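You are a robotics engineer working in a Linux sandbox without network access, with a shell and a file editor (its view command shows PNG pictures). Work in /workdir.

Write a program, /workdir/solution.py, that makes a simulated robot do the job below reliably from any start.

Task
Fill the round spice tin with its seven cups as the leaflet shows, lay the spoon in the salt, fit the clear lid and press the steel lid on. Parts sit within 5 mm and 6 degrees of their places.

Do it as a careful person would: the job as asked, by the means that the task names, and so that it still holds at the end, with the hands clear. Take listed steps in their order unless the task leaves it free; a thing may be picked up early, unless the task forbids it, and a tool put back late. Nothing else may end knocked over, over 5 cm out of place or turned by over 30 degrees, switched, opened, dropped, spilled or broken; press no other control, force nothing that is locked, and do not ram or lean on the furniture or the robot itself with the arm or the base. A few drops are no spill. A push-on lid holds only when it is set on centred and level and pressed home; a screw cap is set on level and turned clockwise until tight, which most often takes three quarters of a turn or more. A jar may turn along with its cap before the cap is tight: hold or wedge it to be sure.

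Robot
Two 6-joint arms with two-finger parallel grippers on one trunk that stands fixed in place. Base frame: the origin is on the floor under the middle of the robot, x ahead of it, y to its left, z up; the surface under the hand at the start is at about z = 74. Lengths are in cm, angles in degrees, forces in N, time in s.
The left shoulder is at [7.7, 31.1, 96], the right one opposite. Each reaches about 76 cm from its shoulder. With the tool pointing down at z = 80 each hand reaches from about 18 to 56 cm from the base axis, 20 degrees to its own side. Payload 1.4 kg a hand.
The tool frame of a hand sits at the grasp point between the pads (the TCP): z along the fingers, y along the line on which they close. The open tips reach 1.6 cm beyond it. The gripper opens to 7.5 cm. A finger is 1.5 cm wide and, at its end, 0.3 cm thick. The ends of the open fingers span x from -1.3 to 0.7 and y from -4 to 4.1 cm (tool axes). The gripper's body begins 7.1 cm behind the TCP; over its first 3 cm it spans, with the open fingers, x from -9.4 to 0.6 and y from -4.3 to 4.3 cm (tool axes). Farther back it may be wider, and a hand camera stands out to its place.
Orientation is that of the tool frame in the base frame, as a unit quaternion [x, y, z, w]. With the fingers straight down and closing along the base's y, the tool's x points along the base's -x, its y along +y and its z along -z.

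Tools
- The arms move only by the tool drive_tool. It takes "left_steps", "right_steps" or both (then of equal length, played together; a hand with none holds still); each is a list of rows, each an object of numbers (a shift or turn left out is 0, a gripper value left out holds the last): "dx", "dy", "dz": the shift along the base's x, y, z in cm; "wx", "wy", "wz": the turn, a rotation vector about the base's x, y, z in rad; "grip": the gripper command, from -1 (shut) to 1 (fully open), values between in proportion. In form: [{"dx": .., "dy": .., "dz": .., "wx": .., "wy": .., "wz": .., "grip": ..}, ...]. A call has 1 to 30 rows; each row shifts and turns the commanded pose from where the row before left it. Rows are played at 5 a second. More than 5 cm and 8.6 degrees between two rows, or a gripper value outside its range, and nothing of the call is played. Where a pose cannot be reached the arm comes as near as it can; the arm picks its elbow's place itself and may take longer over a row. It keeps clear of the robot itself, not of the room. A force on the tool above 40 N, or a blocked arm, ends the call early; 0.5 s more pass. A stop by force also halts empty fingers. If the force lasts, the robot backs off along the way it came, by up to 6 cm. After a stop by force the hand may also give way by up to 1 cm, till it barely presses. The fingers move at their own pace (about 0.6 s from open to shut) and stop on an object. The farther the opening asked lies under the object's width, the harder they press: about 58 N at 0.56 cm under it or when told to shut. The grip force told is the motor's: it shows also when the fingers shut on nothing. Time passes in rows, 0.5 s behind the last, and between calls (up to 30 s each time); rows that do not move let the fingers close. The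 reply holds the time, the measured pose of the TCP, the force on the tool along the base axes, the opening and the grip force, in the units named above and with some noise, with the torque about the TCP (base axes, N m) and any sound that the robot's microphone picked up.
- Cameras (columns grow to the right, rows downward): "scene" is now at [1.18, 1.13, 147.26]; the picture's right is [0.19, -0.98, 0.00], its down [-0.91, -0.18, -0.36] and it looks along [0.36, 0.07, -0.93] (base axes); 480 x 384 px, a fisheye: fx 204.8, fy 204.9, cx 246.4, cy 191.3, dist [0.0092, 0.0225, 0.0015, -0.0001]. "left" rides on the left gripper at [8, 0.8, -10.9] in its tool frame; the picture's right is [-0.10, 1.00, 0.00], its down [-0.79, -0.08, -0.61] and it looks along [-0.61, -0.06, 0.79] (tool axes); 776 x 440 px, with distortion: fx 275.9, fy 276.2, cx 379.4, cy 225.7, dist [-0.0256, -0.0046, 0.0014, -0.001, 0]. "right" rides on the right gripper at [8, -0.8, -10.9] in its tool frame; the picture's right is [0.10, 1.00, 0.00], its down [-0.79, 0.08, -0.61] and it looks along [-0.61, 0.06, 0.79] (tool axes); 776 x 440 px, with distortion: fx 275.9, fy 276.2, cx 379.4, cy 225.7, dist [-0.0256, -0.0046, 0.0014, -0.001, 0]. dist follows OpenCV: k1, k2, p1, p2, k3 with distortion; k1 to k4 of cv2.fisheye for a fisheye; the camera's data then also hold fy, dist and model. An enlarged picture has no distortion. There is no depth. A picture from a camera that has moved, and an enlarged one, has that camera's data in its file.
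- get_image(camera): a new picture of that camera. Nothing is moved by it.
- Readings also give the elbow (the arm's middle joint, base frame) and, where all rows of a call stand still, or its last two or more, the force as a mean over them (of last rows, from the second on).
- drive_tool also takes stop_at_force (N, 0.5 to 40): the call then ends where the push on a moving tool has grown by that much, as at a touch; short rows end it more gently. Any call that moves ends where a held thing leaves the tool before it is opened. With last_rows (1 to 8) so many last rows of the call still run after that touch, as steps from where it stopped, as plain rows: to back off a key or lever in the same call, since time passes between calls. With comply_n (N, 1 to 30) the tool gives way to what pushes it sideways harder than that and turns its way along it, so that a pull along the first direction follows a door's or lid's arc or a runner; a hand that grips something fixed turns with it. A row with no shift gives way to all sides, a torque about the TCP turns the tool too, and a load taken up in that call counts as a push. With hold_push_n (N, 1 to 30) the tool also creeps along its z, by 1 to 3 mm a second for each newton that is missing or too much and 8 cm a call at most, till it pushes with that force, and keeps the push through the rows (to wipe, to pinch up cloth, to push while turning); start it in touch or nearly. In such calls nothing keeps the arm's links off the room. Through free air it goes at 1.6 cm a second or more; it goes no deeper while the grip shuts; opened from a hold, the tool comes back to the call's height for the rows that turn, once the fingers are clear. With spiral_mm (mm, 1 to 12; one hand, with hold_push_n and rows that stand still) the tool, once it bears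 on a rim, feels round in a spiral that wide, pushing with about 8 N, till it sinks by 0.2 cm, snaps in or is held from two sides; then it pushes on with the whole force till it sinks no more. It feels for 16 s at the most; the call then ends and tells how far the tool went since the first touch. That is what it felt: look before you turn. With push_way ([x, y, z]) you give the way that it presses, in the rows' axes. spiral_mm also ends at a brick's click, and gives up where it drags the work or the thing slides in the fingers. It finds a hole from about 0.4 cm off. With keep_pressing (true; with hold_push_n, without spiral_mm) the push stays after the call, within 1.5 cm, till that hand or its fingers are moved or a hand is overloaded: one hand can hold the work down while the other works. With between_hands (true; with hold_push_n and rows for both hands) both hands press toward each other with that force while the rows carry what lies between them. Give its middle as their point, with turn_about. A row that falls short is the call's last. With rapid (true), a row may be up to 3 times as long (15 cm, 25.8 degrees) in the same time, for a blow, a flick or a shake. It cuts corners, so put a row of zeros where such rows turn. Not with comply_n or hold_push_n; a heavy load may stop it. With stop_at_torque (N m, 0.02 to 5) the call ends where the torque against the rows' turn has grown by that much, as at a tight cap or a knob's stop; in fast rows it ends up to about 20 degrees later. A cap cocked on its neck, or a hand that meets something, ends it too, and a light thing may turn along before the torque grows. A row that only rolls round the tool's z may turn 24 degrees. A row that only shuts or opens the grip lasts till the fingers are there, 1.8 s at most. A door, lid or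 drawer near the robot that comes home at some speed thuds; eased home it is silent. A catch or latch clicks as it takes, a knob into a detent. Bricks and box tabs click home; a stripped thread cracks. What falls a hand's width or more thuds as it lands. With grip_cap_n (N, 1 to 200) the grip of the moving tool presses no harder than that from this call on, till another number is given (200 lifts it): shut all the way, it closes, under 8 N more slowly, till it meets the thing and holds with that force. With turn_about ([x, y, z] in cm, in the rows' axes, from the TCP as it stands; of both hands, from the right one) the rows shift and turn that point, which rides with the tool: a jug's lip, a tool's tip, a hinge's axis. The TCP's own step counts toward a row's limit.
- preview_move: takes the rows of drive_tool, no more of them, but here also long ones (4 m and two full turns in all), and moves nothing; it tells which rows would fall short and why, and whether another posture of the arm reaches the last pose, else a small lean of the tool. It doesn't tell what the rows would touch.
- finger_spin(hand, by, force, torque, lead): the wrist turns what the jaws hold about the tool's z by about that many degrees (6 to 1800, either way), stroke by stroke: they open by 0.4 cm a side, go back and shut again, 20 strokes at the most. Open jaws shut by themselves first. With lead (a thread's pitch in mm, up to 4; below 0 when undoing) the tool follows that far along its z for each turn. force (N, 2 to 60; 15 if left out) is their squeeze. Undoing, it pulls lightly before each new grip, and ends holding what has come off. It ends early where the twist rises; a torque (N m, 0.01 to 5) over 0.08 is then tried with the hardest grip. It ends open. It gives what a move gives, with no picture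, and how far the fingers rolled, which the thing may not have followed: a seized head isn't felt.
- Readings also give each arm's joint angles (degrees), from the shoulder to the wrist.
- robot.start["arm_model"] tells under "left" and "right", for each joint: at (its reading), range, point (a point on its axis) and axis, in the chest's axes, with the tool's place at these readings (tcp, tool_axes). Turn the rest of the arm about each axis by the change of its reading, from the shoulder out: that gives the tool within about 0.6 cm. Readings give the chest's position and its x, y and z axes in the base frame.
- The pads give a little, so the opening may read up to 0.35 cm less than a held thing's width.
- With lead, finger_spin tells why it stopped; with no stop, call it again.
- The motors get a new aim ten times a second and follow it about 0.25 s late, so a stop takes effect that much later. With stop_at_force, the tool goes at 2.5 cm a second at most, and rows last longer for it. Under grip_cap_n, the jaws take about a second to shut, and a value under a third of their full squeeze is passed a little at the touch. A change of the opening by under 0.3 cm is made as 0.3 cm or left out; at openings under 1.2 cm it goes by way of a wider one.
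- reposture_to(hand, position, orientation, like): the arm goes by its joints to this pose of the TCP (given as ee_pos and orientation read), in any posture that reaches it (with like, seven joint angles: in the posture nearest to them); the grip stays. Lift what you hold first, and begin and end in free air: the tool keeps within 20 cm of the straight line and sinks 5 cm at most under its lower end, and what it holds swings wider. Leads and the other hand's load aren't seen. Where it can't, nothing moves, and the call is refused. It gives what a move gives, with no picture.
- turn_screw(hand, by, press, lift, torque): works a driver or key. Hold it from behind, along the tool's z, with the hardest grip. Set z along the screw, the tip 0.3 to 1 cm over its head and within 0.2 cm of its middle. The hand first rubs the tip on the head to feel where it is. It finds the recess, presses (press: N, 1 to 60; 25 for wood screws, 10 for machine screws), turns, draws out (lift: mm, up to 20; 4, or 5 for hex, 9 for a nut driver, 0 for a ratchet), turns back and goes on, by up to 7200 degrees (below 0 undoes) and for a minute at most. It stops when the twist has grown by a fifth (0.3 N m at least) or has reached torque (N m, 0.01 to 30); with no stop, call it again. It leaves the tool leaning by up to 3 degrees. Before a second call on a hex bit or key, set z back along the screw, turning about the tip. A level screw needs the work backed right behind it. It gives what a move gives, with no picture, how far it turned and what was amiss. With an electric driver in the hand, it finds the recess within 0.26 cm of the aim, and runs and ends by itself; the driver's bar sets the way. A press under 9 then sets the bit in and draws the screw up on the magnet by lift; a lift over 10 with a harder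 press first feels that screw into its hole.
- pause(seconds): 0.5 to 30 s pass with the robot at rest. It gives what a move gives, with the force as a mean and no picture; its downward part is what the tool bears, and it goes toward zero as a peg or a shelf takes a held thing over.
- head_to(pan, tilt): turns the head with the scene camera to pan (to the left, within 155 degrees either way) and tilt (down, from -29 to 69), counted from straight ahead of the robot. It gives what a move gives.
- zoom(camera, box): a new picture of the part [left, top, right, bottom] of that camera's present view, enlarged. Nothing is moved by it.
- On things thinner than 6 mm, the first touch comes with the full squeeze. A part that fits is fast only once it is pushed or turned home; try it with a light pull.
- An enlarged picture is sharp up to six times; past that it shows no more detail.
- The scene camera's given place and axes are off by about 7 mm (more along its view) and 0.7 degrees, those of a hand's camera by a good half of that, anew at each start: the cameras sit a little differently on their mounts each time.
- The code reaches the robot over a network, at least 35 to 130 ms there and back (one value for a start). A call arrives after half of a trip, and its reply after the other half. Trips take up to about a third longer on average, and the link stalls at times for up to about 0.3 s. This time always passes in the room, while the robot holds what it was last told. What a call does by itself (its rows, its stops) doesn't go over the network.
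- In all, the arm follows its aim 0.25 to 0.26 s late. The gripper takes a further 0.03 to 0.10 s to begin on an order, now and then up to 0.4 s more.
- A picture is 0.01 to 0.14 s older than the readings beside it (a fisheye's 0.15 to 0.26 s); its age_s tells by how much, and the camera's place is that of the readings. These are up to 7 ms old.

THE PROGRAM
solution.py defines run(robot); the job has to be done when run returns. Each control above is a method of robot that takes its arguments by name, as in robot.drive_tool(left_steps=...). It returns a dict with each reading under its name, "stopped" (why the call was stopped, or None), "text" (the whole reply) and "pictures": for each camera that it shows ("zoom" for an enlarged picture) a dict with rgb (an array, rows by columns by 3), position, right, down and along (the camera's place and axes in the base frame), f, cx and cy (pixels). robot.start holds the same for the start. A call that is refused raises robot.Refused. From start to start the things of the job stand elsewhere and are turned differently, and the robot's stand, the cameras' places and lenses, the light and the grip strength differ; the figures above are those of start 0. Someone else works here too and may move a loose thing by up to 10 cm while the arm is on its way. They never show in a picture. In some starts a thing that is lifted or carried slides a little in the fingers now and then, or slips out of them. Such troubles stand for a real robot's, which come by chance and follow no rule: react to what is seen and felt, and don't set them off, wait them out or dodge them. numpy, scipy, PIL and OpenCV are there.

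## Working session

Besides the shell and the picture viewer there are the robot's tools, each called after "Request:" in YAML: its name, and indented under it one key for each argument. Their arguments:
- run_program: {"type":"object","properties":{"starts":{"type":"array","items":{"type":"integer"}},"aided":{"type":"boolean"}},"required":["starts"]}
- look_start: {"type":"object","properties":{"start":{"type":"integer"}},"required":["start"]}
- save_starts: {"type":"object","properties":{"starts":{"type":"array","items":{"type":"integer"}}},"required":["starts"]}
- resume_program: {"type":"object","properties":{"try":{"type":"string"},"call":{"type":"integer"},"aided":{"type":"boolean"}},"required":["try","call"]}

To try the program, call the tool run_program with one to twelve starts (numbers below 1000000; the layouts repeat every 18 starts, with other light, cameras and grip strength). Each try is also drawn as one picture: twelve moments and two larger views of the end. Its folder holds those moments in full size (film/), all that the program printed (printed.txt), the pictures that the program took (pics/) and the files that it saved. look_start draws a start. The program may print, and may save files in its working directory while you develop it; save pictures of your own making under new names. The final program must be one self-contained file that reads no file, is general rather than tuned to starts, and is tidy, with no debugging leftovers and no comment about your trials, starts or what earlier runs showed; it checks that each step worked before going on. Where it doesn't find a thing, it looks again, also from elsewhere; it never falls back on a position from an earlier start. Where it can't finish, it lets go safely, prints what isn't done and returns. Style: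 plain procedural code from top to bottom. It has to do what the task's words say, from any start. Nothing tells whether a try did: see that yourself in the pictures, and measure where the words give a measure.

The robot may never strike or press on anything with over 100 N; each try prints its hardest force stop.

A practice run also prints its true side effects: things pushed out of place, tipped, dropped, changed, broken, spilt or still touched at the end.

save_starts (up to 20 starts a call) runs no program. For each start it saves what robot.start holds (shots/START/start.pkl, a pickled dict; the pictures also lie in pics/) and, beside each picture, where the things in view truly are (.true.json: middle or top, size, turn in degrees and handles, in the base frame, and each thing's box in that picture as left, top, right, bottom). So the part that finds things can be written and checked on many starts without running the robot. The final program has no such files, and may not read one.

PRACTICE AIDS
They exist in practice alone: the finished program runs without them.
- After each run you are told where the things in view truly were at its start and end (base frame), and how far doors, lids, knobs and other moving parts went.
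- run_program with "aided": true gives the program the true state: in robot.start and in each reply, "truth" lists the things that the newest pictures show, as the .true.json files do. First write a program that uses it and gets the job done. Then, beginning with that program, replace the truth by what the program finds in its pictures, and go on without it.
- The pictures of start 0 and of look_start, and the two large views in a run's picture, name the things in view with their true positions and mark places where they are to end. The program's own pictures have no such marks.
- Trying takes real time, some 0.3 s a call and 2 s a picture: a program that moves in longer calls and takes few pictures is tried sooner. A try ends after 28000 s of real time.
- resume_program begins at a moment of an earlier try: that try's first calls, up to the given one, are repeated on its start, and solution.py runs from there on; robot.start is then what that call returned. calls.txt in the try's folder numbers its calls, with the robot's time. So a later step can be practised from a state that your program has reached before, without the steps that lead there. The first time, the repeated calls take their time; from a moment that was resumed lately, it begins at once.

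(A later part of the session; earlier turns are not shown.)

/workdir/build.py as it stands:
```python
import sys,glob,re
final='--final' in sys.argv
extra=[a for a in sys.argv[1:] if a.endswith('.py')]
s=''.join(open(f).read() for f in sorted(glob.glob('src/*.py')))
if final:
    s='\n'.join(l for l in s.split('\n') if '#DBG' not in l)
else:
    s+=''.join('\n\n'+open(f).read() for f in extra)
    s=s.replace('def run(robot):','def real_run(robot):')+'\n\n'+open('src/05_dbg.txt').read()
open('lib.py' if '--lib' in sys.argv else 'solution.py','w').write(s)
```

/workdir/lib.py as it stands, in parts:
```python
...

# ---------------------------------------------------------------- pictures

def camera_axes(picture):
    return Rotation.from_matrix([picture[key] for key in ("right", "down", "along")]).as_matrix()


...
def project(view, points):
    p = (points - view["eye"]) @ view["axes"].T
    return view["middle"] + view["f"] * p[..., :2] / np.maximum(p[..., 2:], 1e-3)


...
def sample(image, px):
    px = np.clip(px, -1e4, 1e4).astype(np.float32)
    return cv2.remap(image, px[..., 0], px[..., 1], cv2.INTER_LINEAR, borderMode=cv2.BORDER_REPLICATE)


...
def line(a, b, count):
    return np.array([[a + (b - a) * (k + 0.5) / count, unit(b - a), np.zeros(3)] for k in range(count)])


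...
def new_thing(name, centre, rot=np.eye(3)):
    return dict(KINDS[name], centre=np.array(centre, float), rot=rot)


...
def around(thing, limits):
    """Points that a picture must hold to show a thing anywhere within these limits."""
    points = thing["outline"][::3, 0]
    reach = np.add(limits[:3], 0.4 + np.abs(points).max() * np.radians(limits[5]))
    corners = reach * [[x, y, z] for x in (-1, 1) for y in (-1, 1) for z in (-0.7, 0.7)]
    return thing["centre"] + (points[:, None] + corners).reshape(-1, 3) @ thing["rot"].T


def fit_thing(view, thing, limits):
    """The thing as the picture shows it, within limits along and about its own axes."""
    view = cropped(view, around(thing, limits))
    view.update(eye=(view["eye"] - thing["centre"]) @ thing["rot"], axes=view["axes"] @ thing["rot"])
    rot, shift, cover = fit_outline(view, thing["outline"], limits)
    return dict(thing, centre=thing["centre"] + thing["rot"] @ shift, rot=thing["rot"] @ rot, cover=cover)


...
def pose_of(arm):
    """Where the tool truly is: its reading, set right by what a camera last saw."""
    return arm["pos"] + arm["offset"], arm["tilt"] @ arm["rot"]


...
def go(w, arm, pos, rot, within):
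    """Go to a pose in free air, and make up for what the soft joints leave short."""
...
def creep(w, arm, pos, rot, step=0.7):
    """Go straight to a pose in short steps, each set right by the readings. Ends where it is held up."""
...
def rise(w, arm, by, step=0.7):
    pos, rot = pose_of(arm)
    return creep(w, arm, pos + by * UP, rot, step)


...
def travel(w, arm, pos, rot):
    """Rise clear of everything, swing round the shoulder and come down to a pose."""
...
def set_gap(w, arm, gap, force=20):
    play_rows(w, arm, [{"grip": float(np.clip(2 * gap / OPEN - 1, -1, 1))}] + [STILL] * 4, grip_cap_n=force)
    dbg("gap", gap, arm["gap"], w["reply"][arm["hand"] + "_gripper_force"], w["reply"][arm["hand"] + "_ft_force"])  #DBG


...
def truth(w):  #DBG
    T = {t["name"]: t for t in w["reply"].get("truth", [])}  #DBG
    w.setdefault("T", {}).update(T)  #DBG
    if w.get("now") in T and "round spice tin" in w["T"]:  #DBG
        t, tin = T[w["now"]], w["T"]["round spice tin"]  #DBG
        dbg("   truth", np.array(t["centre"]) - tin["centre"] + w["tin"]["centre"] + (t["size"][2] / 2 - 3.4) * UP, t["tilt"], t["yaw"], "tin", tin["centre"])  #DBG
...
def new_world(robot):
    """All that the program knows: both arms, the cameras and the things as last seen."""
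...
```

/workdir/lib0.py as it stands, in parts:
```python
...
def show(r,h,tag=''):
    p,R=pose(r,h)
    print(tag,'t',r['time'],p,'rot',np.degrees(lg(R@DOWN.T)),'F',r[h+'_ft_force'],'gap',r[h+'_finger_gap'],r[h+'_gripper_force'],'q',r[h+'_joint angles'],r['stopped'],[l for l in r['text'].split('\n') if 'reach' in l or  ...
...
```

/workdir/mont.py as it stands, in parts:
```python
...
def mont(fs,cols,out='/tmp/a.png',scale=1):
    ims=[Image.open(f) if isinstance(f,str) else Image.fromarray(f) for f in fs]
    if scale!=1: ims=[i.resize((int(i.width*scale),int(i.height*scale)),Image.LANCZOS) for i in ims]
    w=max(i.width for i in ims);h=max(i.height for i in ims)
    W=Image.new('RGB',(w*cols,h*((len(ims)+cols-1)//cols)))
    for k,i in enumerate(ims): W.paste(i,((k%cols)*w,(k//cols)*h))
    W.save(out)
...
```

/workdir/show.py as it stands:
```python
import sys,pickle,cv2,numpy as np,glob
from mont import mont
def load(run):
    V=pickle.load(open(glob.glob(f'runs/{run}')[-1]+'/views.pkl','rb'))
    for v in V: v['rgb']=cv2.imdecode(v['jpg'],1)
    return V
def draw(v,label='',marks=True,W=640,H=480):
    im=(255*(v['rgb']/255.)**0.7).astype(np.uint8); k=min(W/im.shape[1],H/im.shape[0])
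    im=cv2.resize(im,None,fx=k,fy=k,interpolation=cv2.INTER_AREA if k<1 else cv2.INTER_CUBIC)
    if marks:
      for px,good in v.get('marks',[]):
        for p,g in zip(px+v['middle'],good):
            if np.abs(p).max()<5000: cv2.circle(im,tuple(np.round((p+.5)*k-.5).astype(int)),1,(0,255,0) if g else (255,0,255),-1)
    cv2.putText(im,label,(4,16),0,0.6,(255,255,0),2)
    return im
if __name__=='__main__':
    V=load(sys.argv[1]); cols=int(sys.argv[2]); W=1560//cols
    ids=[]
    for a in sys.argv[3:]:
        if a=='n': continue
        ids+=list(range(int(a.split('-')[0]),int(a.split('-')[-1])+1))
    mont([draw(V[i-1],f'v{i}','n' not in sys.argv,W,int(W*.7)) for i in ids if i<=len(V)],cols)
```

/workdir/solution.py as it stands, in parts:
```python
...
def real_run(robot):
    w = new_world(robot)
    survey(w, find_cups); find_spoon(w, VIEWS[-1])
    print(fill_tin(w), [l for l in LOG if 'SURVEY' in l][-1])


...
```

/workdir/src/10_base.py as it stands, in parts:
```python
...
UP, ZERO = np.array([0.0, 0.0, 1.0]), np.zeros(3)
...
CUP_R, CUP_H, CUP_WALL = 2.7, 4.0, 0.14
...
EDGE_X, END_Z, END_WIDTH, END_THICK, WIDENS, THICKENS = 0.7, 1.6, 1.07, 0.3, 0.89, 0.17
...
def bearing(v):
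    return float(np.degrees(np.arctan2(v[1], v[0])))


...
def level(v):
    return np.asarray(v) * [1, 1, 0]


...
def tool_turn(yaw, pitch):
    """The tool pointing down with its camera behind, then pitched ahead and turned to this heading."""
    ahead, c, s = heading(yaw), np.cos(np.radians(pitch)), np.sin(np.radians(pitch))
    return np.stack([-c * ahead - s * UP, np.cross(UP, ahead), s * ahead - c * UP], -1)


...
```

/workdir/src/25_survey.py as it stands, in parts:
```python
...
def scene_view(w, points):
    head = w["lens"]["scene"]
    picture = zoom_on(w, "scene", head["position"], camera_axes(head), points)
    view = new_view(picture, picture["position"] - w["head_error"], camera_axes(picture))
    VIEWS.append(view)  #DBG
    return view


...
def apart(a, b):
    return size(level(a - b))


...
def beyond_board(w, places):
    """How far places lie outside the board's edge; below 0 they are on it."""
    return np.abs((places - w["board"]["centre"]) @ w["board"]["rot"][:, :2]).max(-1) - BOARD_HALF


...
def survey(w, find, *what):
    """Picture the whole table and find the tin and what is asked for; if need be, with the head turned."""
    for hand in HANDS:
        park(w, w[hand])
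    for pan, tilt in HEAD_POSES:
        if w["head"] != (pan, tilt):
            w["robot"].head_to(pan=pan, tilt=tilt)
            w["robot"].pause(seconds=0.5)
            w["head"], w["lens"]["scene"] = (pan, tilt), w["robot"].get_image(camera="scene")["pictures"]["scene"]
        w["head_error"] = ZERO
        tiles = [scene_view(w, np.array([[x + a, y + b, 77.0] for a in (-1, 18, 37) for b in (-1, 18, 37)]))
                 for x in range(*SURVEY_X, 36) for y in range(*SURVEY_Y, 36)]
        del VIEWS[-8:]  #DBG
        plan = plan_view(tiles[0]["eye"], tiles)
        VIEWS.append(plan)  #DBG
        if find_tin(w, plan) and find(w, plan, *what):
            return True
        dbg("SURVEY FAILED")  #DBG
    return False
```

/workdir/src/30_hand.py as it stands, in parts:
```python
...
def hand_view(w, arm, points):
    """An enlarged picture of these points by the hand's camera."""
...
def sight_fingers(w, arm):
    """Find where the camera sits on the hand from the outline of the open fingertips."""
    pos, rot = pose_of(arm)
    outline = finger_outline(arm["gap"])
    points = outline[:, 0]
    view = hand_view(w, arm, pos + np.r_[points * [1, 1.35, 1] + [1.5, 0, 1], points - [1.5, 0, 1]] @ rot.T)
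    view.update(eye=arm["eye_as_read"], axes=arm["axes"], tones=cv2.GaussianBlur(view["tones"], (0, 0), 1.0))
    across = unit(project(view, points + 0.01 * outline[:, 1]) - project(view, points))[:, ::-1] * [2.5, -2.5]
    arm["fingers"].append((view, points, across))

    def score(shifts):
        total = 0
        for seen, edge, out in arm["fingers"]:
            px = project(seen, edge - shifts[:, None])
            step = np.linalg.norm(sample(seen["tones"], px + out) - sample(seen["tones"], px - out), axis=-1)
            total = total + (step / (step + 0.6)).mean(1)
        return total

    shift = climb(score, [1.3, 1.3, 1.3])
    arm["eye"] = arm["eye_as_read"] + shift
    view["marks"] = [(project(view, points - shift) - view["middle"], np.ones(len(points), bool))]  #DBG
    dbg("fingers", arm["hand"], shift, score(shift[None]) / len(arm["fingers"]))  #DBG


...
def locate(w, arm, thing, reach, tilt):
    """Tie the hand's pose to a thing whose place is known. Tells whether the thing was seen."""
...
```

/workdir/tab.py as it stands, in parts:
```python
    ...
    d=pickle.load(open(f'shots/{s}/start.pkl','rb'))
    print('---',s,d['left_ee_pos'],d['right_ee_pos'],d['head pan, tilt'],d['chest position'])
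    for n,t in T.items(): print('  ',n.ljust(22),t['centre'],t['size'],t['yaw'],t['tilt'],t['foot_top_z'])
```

View /workdir/start0/pics/000_scene.png

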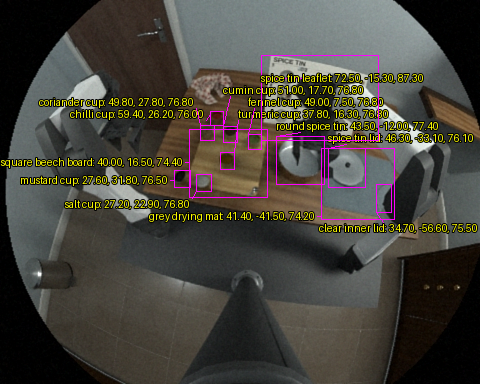

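```bash
cd /workdir && ls shots | head -30 | tr '\n' ' '; ls pics runs | tr '\n' ' '; python3 - <<'E'
import json,glob
for s in range(18):
    f=glob.glob(f'shots/{s}/**/*scene*.true.json',recursive=True)
    if not f: continue
    T=json.load(open(f[0]))
    T=T if isinstance(T,list) else T.get('things',T)
    d={t['name']:t for t in T}
    print(s,[(k[:12],d[k].get('yaw',d[k].get('turn'))) for k in d if 'tin' in k], d['round spice tin'].get('centre'))
print(d['round spice tin'])
E
```

```text
0 1 10 11 12 13 14 15 16 17 2 3 4 5 6 7 8 9 pics:  runs: 002_start1 003_start4 004_start4 005_start4 006_start15 006_start8 007_start0 008_start0 008_start12 008_start13 008_start2 008_start6 008_start7 008_start9 009_start8 010_start8 011_start8 012_start21 012_start8 013_start1 013_start10 013_start11 013_start14 013_start15 013_start16 013_start17 013_start20 013_start24 013_start3 013_start4 013_start5 014_start10 015_start12 015_start3 015_start8 015_start9 0 [('round spice ', -90.0), ('spice tin li', 89.0), ('spice tin le', -88.0)] [43.5, -12.0, 77.4]
1 [('round spice ', -84.0), ('spice tin li', -179.0)] [49.1, -12.8, 77.4]
2 [('round spice ', -90.0), ('spice tin li', 91.0)] [53.5, -2.0, 77.4]
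3 [('round spice ', -90.0), ('spice tin li', 86.0)] [43.5, -2.0, 77.4]
4 [('round spice ', -90.0), ('spice tin li', 94.0)] [43.5, -7.0, 77.4]
5 [('round spice ', -85.0), ('spice tin li', 81.0)] [51.3, -13.3, 77.4]
6 [('round spice ', -88.0), ('spice tin li', 178.0)] [51.7, -24.2, 77.4]
7 [('round spice ', -90.0), ('spice tin li', 21.0)] [50.5, -23.7, 77.4]
8 [('round spice ', -91.0), ('spice tin li', 92.0), ('spice tin le', -99.0)] [42.0, -10.3, 77.4]
9 [('round spice ', -90.0), ('spice tin li', -147.0)] [48.5, -7.0, 77.4]
10 [('round spice ', -83.0), ('spice tin li', 82.0), ('spice tin le', -96.0)] [35.4, -14.4, 77.4]
11 [('round spice ', -90.0), ('spice tin li', 93.0), ('spice tin le', -94.0)] [42.2, -7.8, 77.4]
12 [('round spice ', -89.0), ('spice tin li', 90.0), ('spice tin le', -83.0)] [37.9, -24.8, 77.4]
13 [('round spice ', -90.0), ('spice tin li', -91.0)] [53.5, -12.0, 77.4]
14 [('round spice ', -90.0), ('spice tin li', 37.0)] [48.5, -12.0, 77.4]
15 [('round spice ', -94.0), ('spice tin li', 88.0)] [50.5, -8.3, 77.4]
16 [('round spice ', -90.0), ('spice tin li', 88.0)] [43.5, -2.0, 77.4]
17 [('round spice ', -90.0), ('spice tin li', 175.0), ('spice tin le', -85.0)] [48.5, -17.0, 77.4]
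{'name': 'round spice tin', 'centre': [48.5, -17.0, 77.4], 'size': [17.8, 17.8, 6.8], 'yaw': -90.0, 'tilt': 0, 'foot_top_z': [74.0, 80.8], 'box': [271, 125, 317, 170]}
```

```bash
cd /workdir && cat data.py mont.py; python3 - <<'E'
import json,glob
for s in range(18):
    d={}
    for f in glob.glob(f'shots/{s}/**/*.true.json',recursive=True):
        T=json.load(open(f))
        T=T if isinstance(T,list) else T.get('things',T)
        d.update({t['name']:t for t in T})
    print(s,[(k[:14],d[k].get('yaw')) for k in d if 'cup' not in k and 'lid' not in k and 'spoon' not in k])
E
```

```text
import show,cv2,numpy as np,glob,pickle
from lib import *
def prep(v):
    v['tones']=cv2.GaussianBlur(tones(v['rgb']),(0,0),0.7); v.pop('marks',None); v['edges']=None; return v
def sets():
    for r in sorted(glob.glob('runs/013_*'),key=lambda s:int(s.split('start')[1])):
        V=[prep(v) for v in show.load(r[5:])]
        yield int(r.split('start')[1]),V,pickle.load(open(r+'/truth.pkl','rb'))
import json
def board_truth(s):
    for c in ['scene','right','left']:
        for t in json.load(open(f'shots/{s%18}/pics/000_{c}.true.json'))['things']:
            if 'board' in t['name']: return t
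    return {'centre':[0,0,0],'yaw':0}
def old_sets():
    for s in (0,2,6,7,9,12,13):
        st,D=pickle.load(open(f'runs/008_start{s}/data.pkl','rb'))
        T=D['truth']; T={t['name']:t for t in T} if isinstance(T,list) else T
        yield s,[new_view(p,p['position'],camera_axes(p)) for p in D['tiles']],T
def all_sets():
    for s,V,T in sets(): yield s,V[:8],T
    yield from old_sets()
import sys
from PIL import Image
def mont(fs,cols,out='/tmp/a.png',scale=1):
    ims=[Image.open(f) if isinstance(f,str) else Image.fromarray(f) for f in fs]
    if scale!=1: ims=[i.resize((int(i.width*scale),int(i.height*scale)),Image.LANCZOS) for i in ims]
    w=max(i.width for i in ims);h=max(i.height for i in ims)
    W=Image.new('RGB',(w*cols,h*((len(ims)+cols-1)//cols)))
    for k,i in enumerate(ims): W.paste(i,((k%cols)*w,(k//cols)*h))
    W.save(out)
if __name__=='__main__': mont(sys.argv[3:],int(sys.argv[1]),scale=float(sys.argv[2]))
0 [('round spice ti', -90.0), ('square beech b', -90.0), ('grey drying ma', -91.0), ('spice tin leaf', -88.0)]
1 [('round spice ti', -84.0), ('square beech b', -90.0), ('grey drying ma', -92.0)]
2 [('round spice ti', -90.0), ('grey drying ma', -89.0), ('square beech b', -90.0)]
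3 [('round spice ti', -90.0), ('grey drying ma', -94.0), ('square beech b', -90.0)]
4 [('round spice ti', -90.0), ('grey drying ma', -86.0), ('square beech b', -90.0)]
5 [('round spice ti', -85.0), ('grey drying ma', -99.0), ('square beech b', -90.0)]
6 [('round spice ti', -88.0)]
7 [('round spice ti', -90.0), ('grey drying ma', -92.0)]
8 [('round spice ti', -91.0), ('square beech b', -90.0), ('grey drying ma', -88.0), ('spice tin leaf', -99.0)]
9 [('round spice ti', -90.0), ('square beech b', -90.0), ('grey drying ma', -90.0)]
10 [('round spice ti', -83.0), ('grey drying ma', -98.0), ('spice tin leaf', -96.0), ('square beech b', -90.0)]
11 [('round spice ti', -90.0), ('square beech b', -90.0), ('grey drying ma', -87.0), ('spice tin leaf', -94.0)]
12 [('round spice ti', -89.0), ('grey drying ma', -90.0), ('spice tin leaf', -83.0), ('square beech b', -90.0)]
13 [('round spice ti', -90.0), ('square beech b', -90.0)]
14 [('round spice ti', -90.0), ('square beech b', -90.0)]
15 [('round spice ti', -94.0), ('grey drying ma', -92.0), ('square beech b', -90.0)]
16 [('round spice ti', -90.0), ('square beech b', -90.0), ('grey drying ma', -92.0)]
17 [('round spice ti', -90.0), ('grey drying ma', -88.0), ('square beech b', -92.0), ('spice tin leaf', -85.0)]
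```

```bash
cd /workdir && for r in 002_start1 003_start4 004_start4 005_start4 006_start8 007_start0; do echo $r; ls runs/$r | tr '\n' ' '; ls runs/$r/pics 2>/dev/null | grep png | tr '\n' ' ' | cut -c1-400; echo; done; ls runs/001* 2>/dev/null
```

```text
002_start1
pics 000_left.png 000_right.png 000_scene.png 

003_start4
calls.txt film film.png pics printed.txt solution.py 000_left.png 000_right.png 000_scene.png 001_zoom.png 002_zoom.png 003_zoom.png 004_zoom.png 005_zoom.png 006_zoom.png 007_zoom.png 012_right.png 

004_start4
calls.txt film film.png pics printed.txt solution.py 000_left.png 000_right.png 000_scene.png 002_scene.png 063_left.png 065_left.png 067_left.png 069_left.png 070_zoom.png 071_zoom.png 072_zoom.png 

005_start4
calls.txt film film.png front.pkl pics printed.txt side.pkl side2.pkl solution.py 000_left.png 000_right.png 000_scene.png 002_scene.png 003_zoom.png 004_zoom.png 005_zoom.png 006_zoom.png 007_zoom.png 008_zoom.png 012_zoom.png 013_zoom.png 015_zoom.png 016_zoom.png 020_zoom.png 021_zoom.png 

006_start8
calls.txt data.pkl film film.png fits.pkl pics printed.txt solution.py 000_left.png 000_right.png 000_scene.png 002_scene.png 004_zoom.png 007_zoom.png 010_zoom.png 012_zoom.png 015_zoom.png 019_zoom.png 022_zoom.png 024_zoom.png 028_zoom.png 031_zoom.png 033_zoom.png 036_zoom.png 039_zoom.png 042_zoom.png 044_zoom.png 047_zoom.png 050_zoom.png 052_zoom.png 056_zoom.png 060_zoom.png 064_zoom.png 068_zoom.png 072_zoom.png 074_zoom.png 077_zoom.png 080_zoom.png 084_zoo

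007_start0
calls.txt film film.png pics printed.txt solution.py 000_left.png 000_right.png 000_scene.png 003_right.png 006_right.png 
```

```bash
cd /workdir && python3 mont.py 4 0.5 runs/003_start4/pics/00[1-7]_zoom.png runs/003_start4/pics/012_right.png; python3 -c "
from PIL import Image; print(Image.open('/tmp/a.png').size)"
```

```text
(1552, 480)
```

View /tmp/a.png

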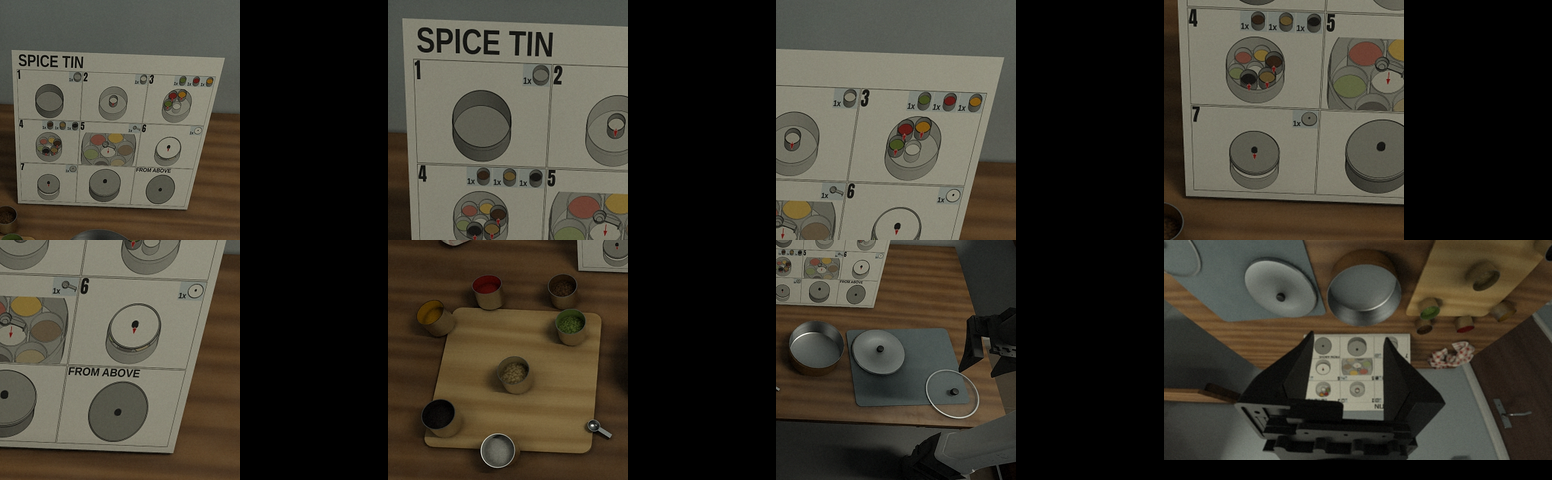

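```bash
cd /workdir && cat > src/05_dbg.txt <<'E'
import pickle, time, traceback
np.set_printoptions(precision=2, suppress=True, linewidth=220)
VIEWS = []
LOG = []
WW = {}
def keep(view):
    view["marks"] = []
    d = {k: x for k, x in view.items() if k not in ('tones', 'rgb', 'edges')}
    d['jpg'] = cv2.imencode('.jpg', view['rgb'], [cv2.IMWRITE_JPEG_QUALITY, 93, cv2.IMWRITE_JPEG_SAMPLING_FACTOR, cv2.IMWRITE_JPEG_SAMPLING_FACTOR_444])[1]
    VIEWS.append(d)
def dbg(*a):
    t = WW['w']['reply']['time'] if WW and 'reply' in WW['w'] else 0
    LOG.append('%6.1f v%-3d ' % (t, len(VIEWS)) + ' '.join(('%.2f' % x if isinstance(x, float) else str(x)) for x in a))
    with open('log.txt', 'a') as f: f.write(LOG[-1] + '\n')
def dump():
    pickle.dump(VIEWS, open('views.pkl', 'wb'))
def run(robot):
    try:
        real_run(robot)
    except BaseException:
        dbg(traceback.format_exc()); print(traceback.format_exc()[-900:])
    import resource
    dbg('END', 'mem', resource.getrusage(resource.RUSAGE_SELF).ru_maxrss // 1024, 'cpu', time.process_time())
    dump()
E
python3 - <<'E'
import re
for f in ['src/25_survey.py','src/30_hand.py']:
    s=open(f).read()
    s=s.replace('VIEWS.append(view)','keep(view)').replace('VIEWS.append(plan)','keep(plan)')
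    s=s.replace('view["marks"] = [(project(view, points - shift) - view["middle"], np.ones(len(points), bool))]','view["marks"].append((project(view, points - shift) - view["middle"], np.ones(len(points), bool)))')
    open(f,'w').write(s)
E
cat > x5.py <<'E'
def run(robot):
    w = new_world(robot)
    survey(w, find_cups)
    arm = w["left"]
    cups = [c for c in w["cups"].values() if beyond_board(w, c["centre"]) < -3]
    cup = max(cups, key=lambda c: min(apart(c["centre"], o["centre"]) for o in w["cups"].values() if o is not c))
    w["now"] = [n for n, c in w["cups"].items() if c is cup][0] + " cup"
    dbg(w["now"], cup["centre"])
    rot = tool_turn(bearing(cup["centre"] - arm["shoulder"]), 0)
    travel(w, arm, cup["centre"] + 6 * UP, rot)
    sight_fingers(w, arm); locate(w, arm, cup, 3.5, 9); sight_fingers(w, arm)
    set_gap(w, arm, 1.2)
    tests = [((-1, 0), 0.35), ((1, 0), 0.35), ((-1, 0), 0.8), ((1, 0), 1.5), ((-1, 0), 1.4),
             ((0, 1), 0.5), ((0, -1), 1.0), ((0, 1), 1.5), ((0, -1), 2.2), ((0, 1), 3.2), ((0, -1), 0.4)]
    for (a, b), depth in tests:
        way = rot @ np.array([a, b, 0.0])
        if a: set_gap(w, arm, 0, 5)
        else: set_gap(w, arm, 1.2)
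        ext = {-1: 0.37 + 0.89 * depth, 1: 0.7}[a] if a else 0.6 + 0.3 + 0.17 * depth
        side = rot @ np.array([-0.1, 0, 0]) if b else ZERO
        at = lambda d, h: cup["centre"] - way * (CUP_R + ext + d) + (END_Z + h) * UP + side
        go(w, arm, at(1.2, 1.5), rot, 0.2); locate(w, arm, cup, 1.0, 5)
        go(w, arm, at(1.2, 1.0), rot, 0.15); creep(w, arm, at(1.2, -depth), rot); locate(w, arm, cup, 0.8, 4)
        go(w, arm, at(1.2, -depth), rot, 0.1)
        creep(w, arm, at(-0.6, -depth), rot, 0.4)
        guess = dict(cup, centre=cup["centre"] + 0.8 * way)
        lim = (1, 1, 0.6, 6, 6, 0)
        seen = fit_thing(hand_view(w, arm, around(guess, lim)), guess, lim)
        pos, r = pose_of(arm)
        c = (seen["centre"] - pos) @ r
        print((a, b), depth, "cup in tool", c, "normal", seen["rot"][:, 2] @ r, "cover %.2f gap %.2f" % (seen["cover"], arm["gap"]), "ext %.2f" % (abs(c[0 if a else 1]) - CUP_R - (arm["gap"] / 2 if b else 0)), "depth %.2f" % (END_Z - c[2]))
        truth(w)
        cup = new_thing("cup", level(seen["centre"]) + cup["centre"][2] * UP)
        creep(w, arm, pos - 0.6 * way, rot); rise(w, arm, depth + 1.5)
E
python3 build.py x5.py
```

```text
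(no output)
```

Request:
run_program:
  starts: [4]
  aided: true

```text
start 4: the program ran to its end; ended at 259 s after 267 calls; force stops 0; side effects: none; picture: runs/016_start4/film.png
truly, at the start (base frame, cm): round spice tin middle [43.5, -7.0, 77.4], turned -90.0 degrees; salt cup middle [25.2, 21.7, 76.6], turned 74.0 degrees; turmeric cup middle [49.9, 37.2, 76.5], turned -21.0 degrees; chilli cup middle [56.2, 28.6, 76.4], turned -114.0 degrees; fennel cup middle [49.0, 12.5, 76.8], turned -90.0 degrees; mustard cup middle [30.2, 32.1, 76.8], turned -147.0 degrees; coriander cup middle [38.8, 21.2, 76.8], turned 44.0 degrees; cumin cup middle [57.4, 14.9, 76.0], turned -79.0 degrees; little spice spoon middle [30.2, 6.4, 75.0], turned -117.0 degrees; clear inner lid middle [30.8, -51.6, 75.5], turned 17.0 degrees; spice tin lid middle [44.8, -28.9, 76.1], turned 94.0 degrees; grey drying mat middle [40.7, -37.8, 74.2], turned -86.0 degrees; square beech board middle [40.0, 21.5, 74.4], turned -90.0 degrees
truly, at the end (base frame, cm): round spice tin middle [43.5, -7.0, 77.4], turned -90.0 degrees; salt cup middle [25.2, 21.7, 76.6], turned 74.0 degrees; turmeric cup middle [49.9, 37.2, 76.5], turned -21.0 degrees; fennel cup middle [49.0, 12.5, 76.8], turned -90.0 degrees; mustard cup middle [30.2, 32.1, 76.8], turned -147.0 degrees; coriander cup middle [39.3, 21.4, 76.8], turned 37.0 degrees; cumin cup middle [57.4, 14.9, 76.0], turned -79.0 degrees; little spice spoon middle [30.2, 6.3, 75.0], turned -117.0 degrees; clear inner lid middle [30.8, -51.6, 75.5], turned 17.0 degrees; spice tin lid middle [44.8, -28.9, 76.1], turned 94.0 degrees; square beech board middle [40.0, 21.5, 74.4], turned -90.0 degrees; grey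 drying mat middle [40.7, -37.8, 74.2], turned -86.0 degrees; checked cloth middle [82.1, 39.5, 75.8], its own corners [[85.6, 29.6, 74.1], [75.9, 33.8, 74.1], [71.5, 34.5, 74.2], [88.0, 53.5, 74.4]], 29% lying open
(-1, 0) 0.35 cup in tool [-3.57  0.12  1.13] normal [ 0.01 -0.   -1.  ] cover 0.46 gap 0.00 ext 0.87 depth 0.47
(1, 0) 0.35 cup in tool [3.47 0.14 1.29] normal [ 0. -0. -1.] cover 1.00 gap 0.00 ext 0.77 depth 0.31
(-1, 0) 0.8 cup in tool [-3.58  0.19  0.67] normal [-0.03 -0.03 -1.  ] cover 0.33 gap 0.00 ext 0.88 depth 0.93
(1, 0) 1.5 cup in tool [3.46 0.05 0.16] normal [-0.01  0.   -1.  ] cover 1.00 gap 0.00 ext 0.76 depth 1.44
(-1, 0) 1.4 cup in tool [-3.74 -0.3   0.18] normal [ 0.07  0.   -1.  ] cover 0.16 gap 0.00 ext 1.04 depth 1.42
(0, 1) 0.5 cup in tool [0.25 3.67 1.1 ] normal [ 0. -0. -1.] cover 0.89 gap 1.20 ext 0.37 depth 0.50
(0, -1) 1.0 cup in tool [ 0.07 -3.75  0.63] normal [-0.  0. -1.] cover 0.78 gap 1.20 ext 0.45 depth 0.97
(0, 1) 1.5 cup in tool [0.23 3.85 0.06] normal [-0. -0. -1.] cover 0.85 gap 1.20 ext 0.55 depth 1.54
(0, -1) 2.2 cup in tool [ 0.12 -3.95 -0.48] normal [-0.01 -0.   -1.  ] cover 0.77 gap 1.20 ext 0.65 depth 2.08
(0, 1) 3.2 cup in tool [ 0.05  4.38 -1.3 ] normal [ 0.02  0.01 -1.  ] cover 0.64 gap 1.20 ext 1.08 depth 2.90
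(0, -1) 0.4 cup in tool [ 0.1  -3.59  1.27] normal [-0. -0. -1.] cover 0.80 gap 1.20 ext 0.29 depth 0.33
```

```bash
cd /workdir && grep -B1 -E "truth|END" runs/016_start4/log.txt | cut -c1-150 | grep -v '^--'; python3 show.py 016_start4 4 7 10 13 16 19 22 25 28 31 34 37
```

```text
  41.8 v6     creep [0.1  0.02 0.14] [-1.9  1.   1.1]
  41.8 v7      truth [38.89 21.7  78.8 ] 0 44.00 tin [43.5, -7.0, 77.4]
  60.3 v9     creep [-0.03  0.03  0.02] [ 0.9 -0.4 -1.7]
  60.3 v10     truth [38.29 21.9  78.8 ] 0 43.00 tin [43.5, -7.0, 77.4]
  79.9 v12    creep [ 0.28 -0.06 -0.01] [-2.3  0.1  0. ]
  79.9 v13     truth [38.59 21.8  78.8 ] 0 43.00 tin [43.5, -7.0, 77.4]
 100.2 v15    creep [-0.04  0.01 -0.05] [ 1.8 -0.5 -0.6]
 100.2 v16     truth [37.99 22.   78.8 ] 0 42.00 tin [43.5, -7.0, 77.4]
 121.8 v18    creep [ 0.12  0.05 -0.08] [-6.5  1.8  2. ]
 121.8 v19     truth [38.49 21.8  78.8 ] 0 41.00 tin [43.5, -7.0, 77.4]
 141.9 v21    creep [-0.09  0.08  0.02] [ 1.1 -0.6  0.6]
 141.9 v22     truth [38.69 22.3  78.8 ] 0 42.00 tin [43.5, -7.0, 77.4]
 158.6 v24    creep [-0.01 -0.02 -0.02] [0.  0.3 0.1]
 158.6 v25     truth [38.59 21.8  78.8 ] 0 41.00 tin [43.5, -7.0, 77.4]
 181.0 v27    creep [-0.07 -0.01  0.03] [ 1.6 -0.8 -0.3]
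 181.0 v28     truth [38.69 22.3  78.8 ] 0 41.00 tin [43.5, -7.0, 77.4]
 204.6 v30    creep [-0.04 -0.04 -0.08] [ 0.5  0.6 -0.5]
 204.6 v31     truth [38.59 21.8  78.8 ] 0 40.00 tin [43.5, -7.0, 77.4]
 230.0 v33    creep [-0.1  -0.08 -0.06] [ 0.6 -0.4 -0.3]
 230.0 v34     truth [38.79 22.6  78.8 ] 0 39.00 tin [43.5, -7.0, 77.4]
 254.5 v36    creep [-0.    0.07 -0.07] [-0.3  0.5 -0.1]
 254.5 v37     truth [38.69 22.1  78.8 ] 0 37.00 tin [43.5, -7.0, 77.4]
 258.6 v37    creep [ 0.08 -0.01 -0.02] [-0.5 -0.2  0.1]
 258.6 v37  END mem 308 cpu 10.59
```

View /tmp/a.png

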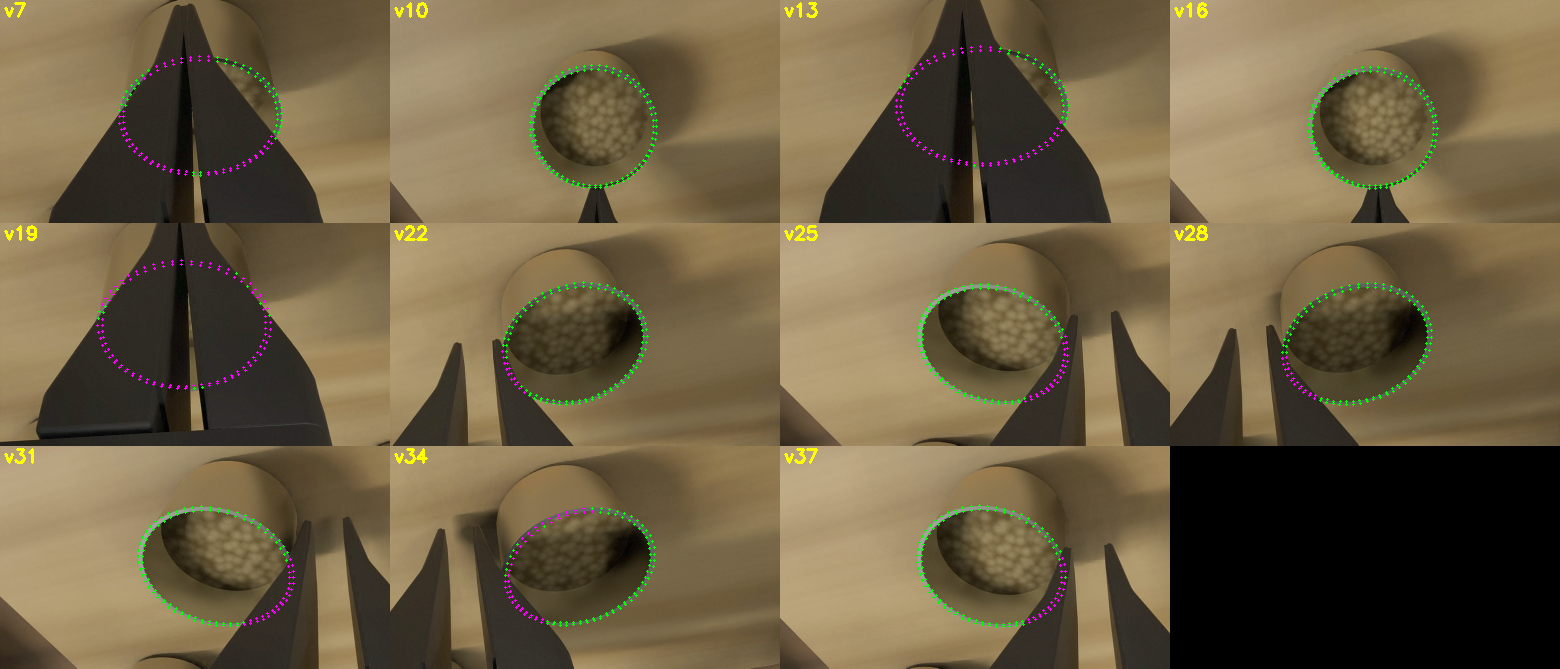

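```bash
cd /workdir && grep fingers runs/016_start4/log.txt; cat > t12.py <<'E'
import show,numpy as np,cv2,re,pickle
from lib import *
from mont import mont
V=show.load('016_start4')
st=pickle.load(open('shots/4/start.pkl','rb'))
p=st['pictures']['left']; rot=Rotation.from_quat(st['left_orientation']).as_matrix()
eye=(p['position']-np.array(st['left_ee_pos']))@rot; axes=camera_axes(p)@rot
l=[l for l in open('runs/016_start4/log.txt') if 'fingers' in l][-1]
shift=np.array([float(x) for x in re.search(r'\[(.*?)\]',l).group(1).split()])
out=[]
for i in (7,13,34):
    v=dict(V[i-1],eye=eye+shift,axes=axes)
    z,y=np.mgrid[2:-7:-0.0125,-3.2:3.2:0.0125]
    im=sample(v['rgb'],project(v,np.stack([0*y+0.7,y,z],-1)))
    im=(255*(im/255.)**0.5).astype(np.uint8).copy()
    for k in range(-3,4): cv2.line(im,(int((k+3.2)*80),0),(int((k+3.2)*80),720),(0,255,0),1)
    for d in range(9):
        r=int((0.4+d)*80); cv2.line(im,(0,r),(512,r),(0,255,0),1); cv2.putText(im,str(d),(2,r-2),0,0.5,(255,255,0),1)
    out.append(im)
mont(out,3)
E
python3 build.py --lib && python3 t12.py
```

```text
  23.4 v2   fingers left [ 0.8   0.06 -0.71] [0.62]
  23.4 v4   fingers left [ 0.8   0.06 -0.71] [0.61]
```

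View /tmp/a.png

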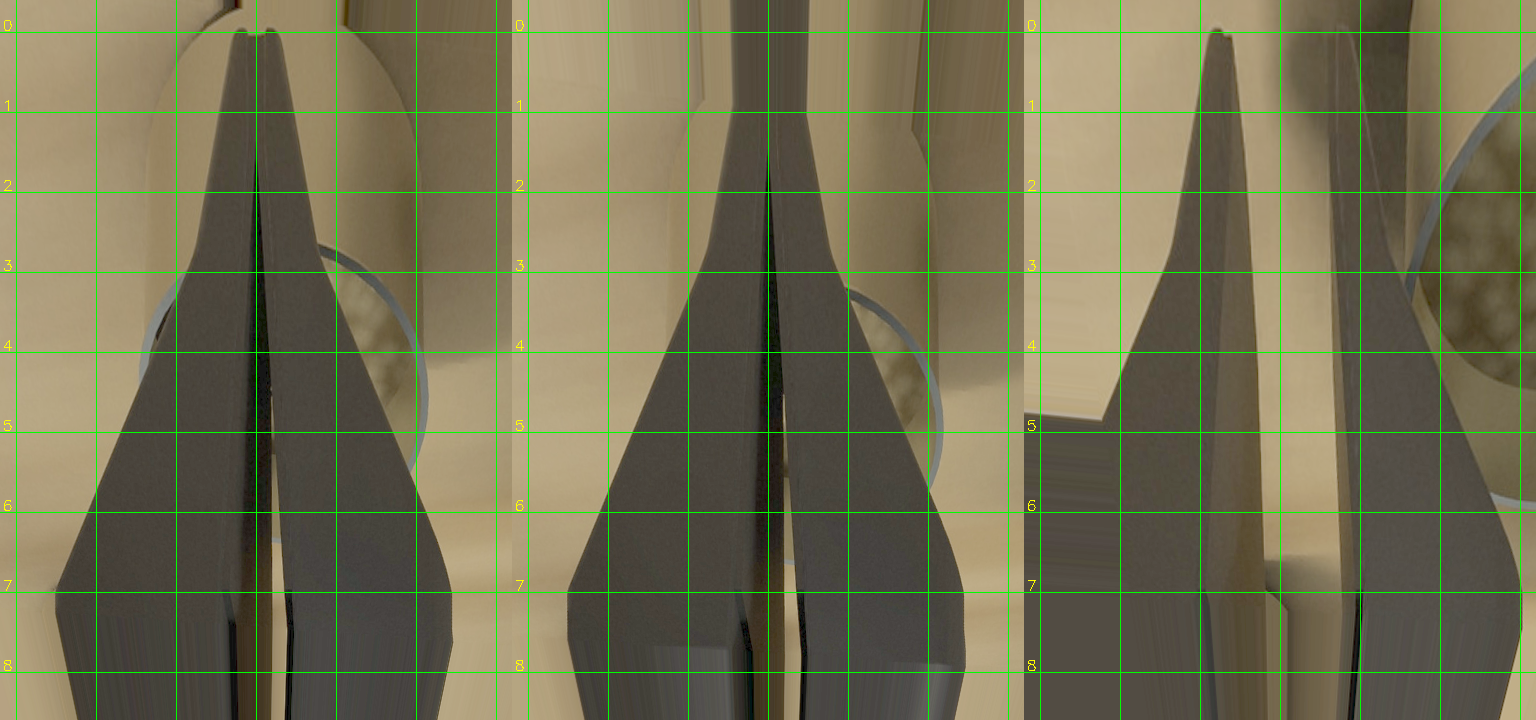

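```bash
cd /workdir && cat t11.py
```

```text
from data import *
import lib,time
class R: pass
for s,V,T in all_sets():
    r=R(); r.start=pickle.load(open(f'shots/{s%18}/start.pkl','rb')); w=new_world(r)
    plan=plan_view(V[0]['eye'],V); find_tin(w,plan); find_cups(w,plan); find_spoon(w,plan)
    o=[]; t=time.time()
    for name in CUPS:
        for k in range(3):
            cup=w['cups'].pop(name)
            stops=[cup_station(w,spot+CUP_H*UP) for spot in free_spots(w,CUP_R)]
            m=plan_move(w,CUP_HOLDS,cup_station(w,cup['centre'],cup['rot']),cup_station(w,roomiest_near(w,place_of(w,name))),stops)
            w['cups'][name]=new_thing('cup',m['end']['centre'])
            ins=in_tin(w,m['end']['centre'])
            o.append('%s%s%d %.2f%s'%(name[:3]+' ' if k==0 else '',m['hold']['hand'][0],round(angle(m['hold']['rot'][2],-UP)),m['room'],' |' if ins else '(%d)>'%len(stops)))
            if ins: break
    print(s,*o,'%.0fs'%(time.time()-t))
```

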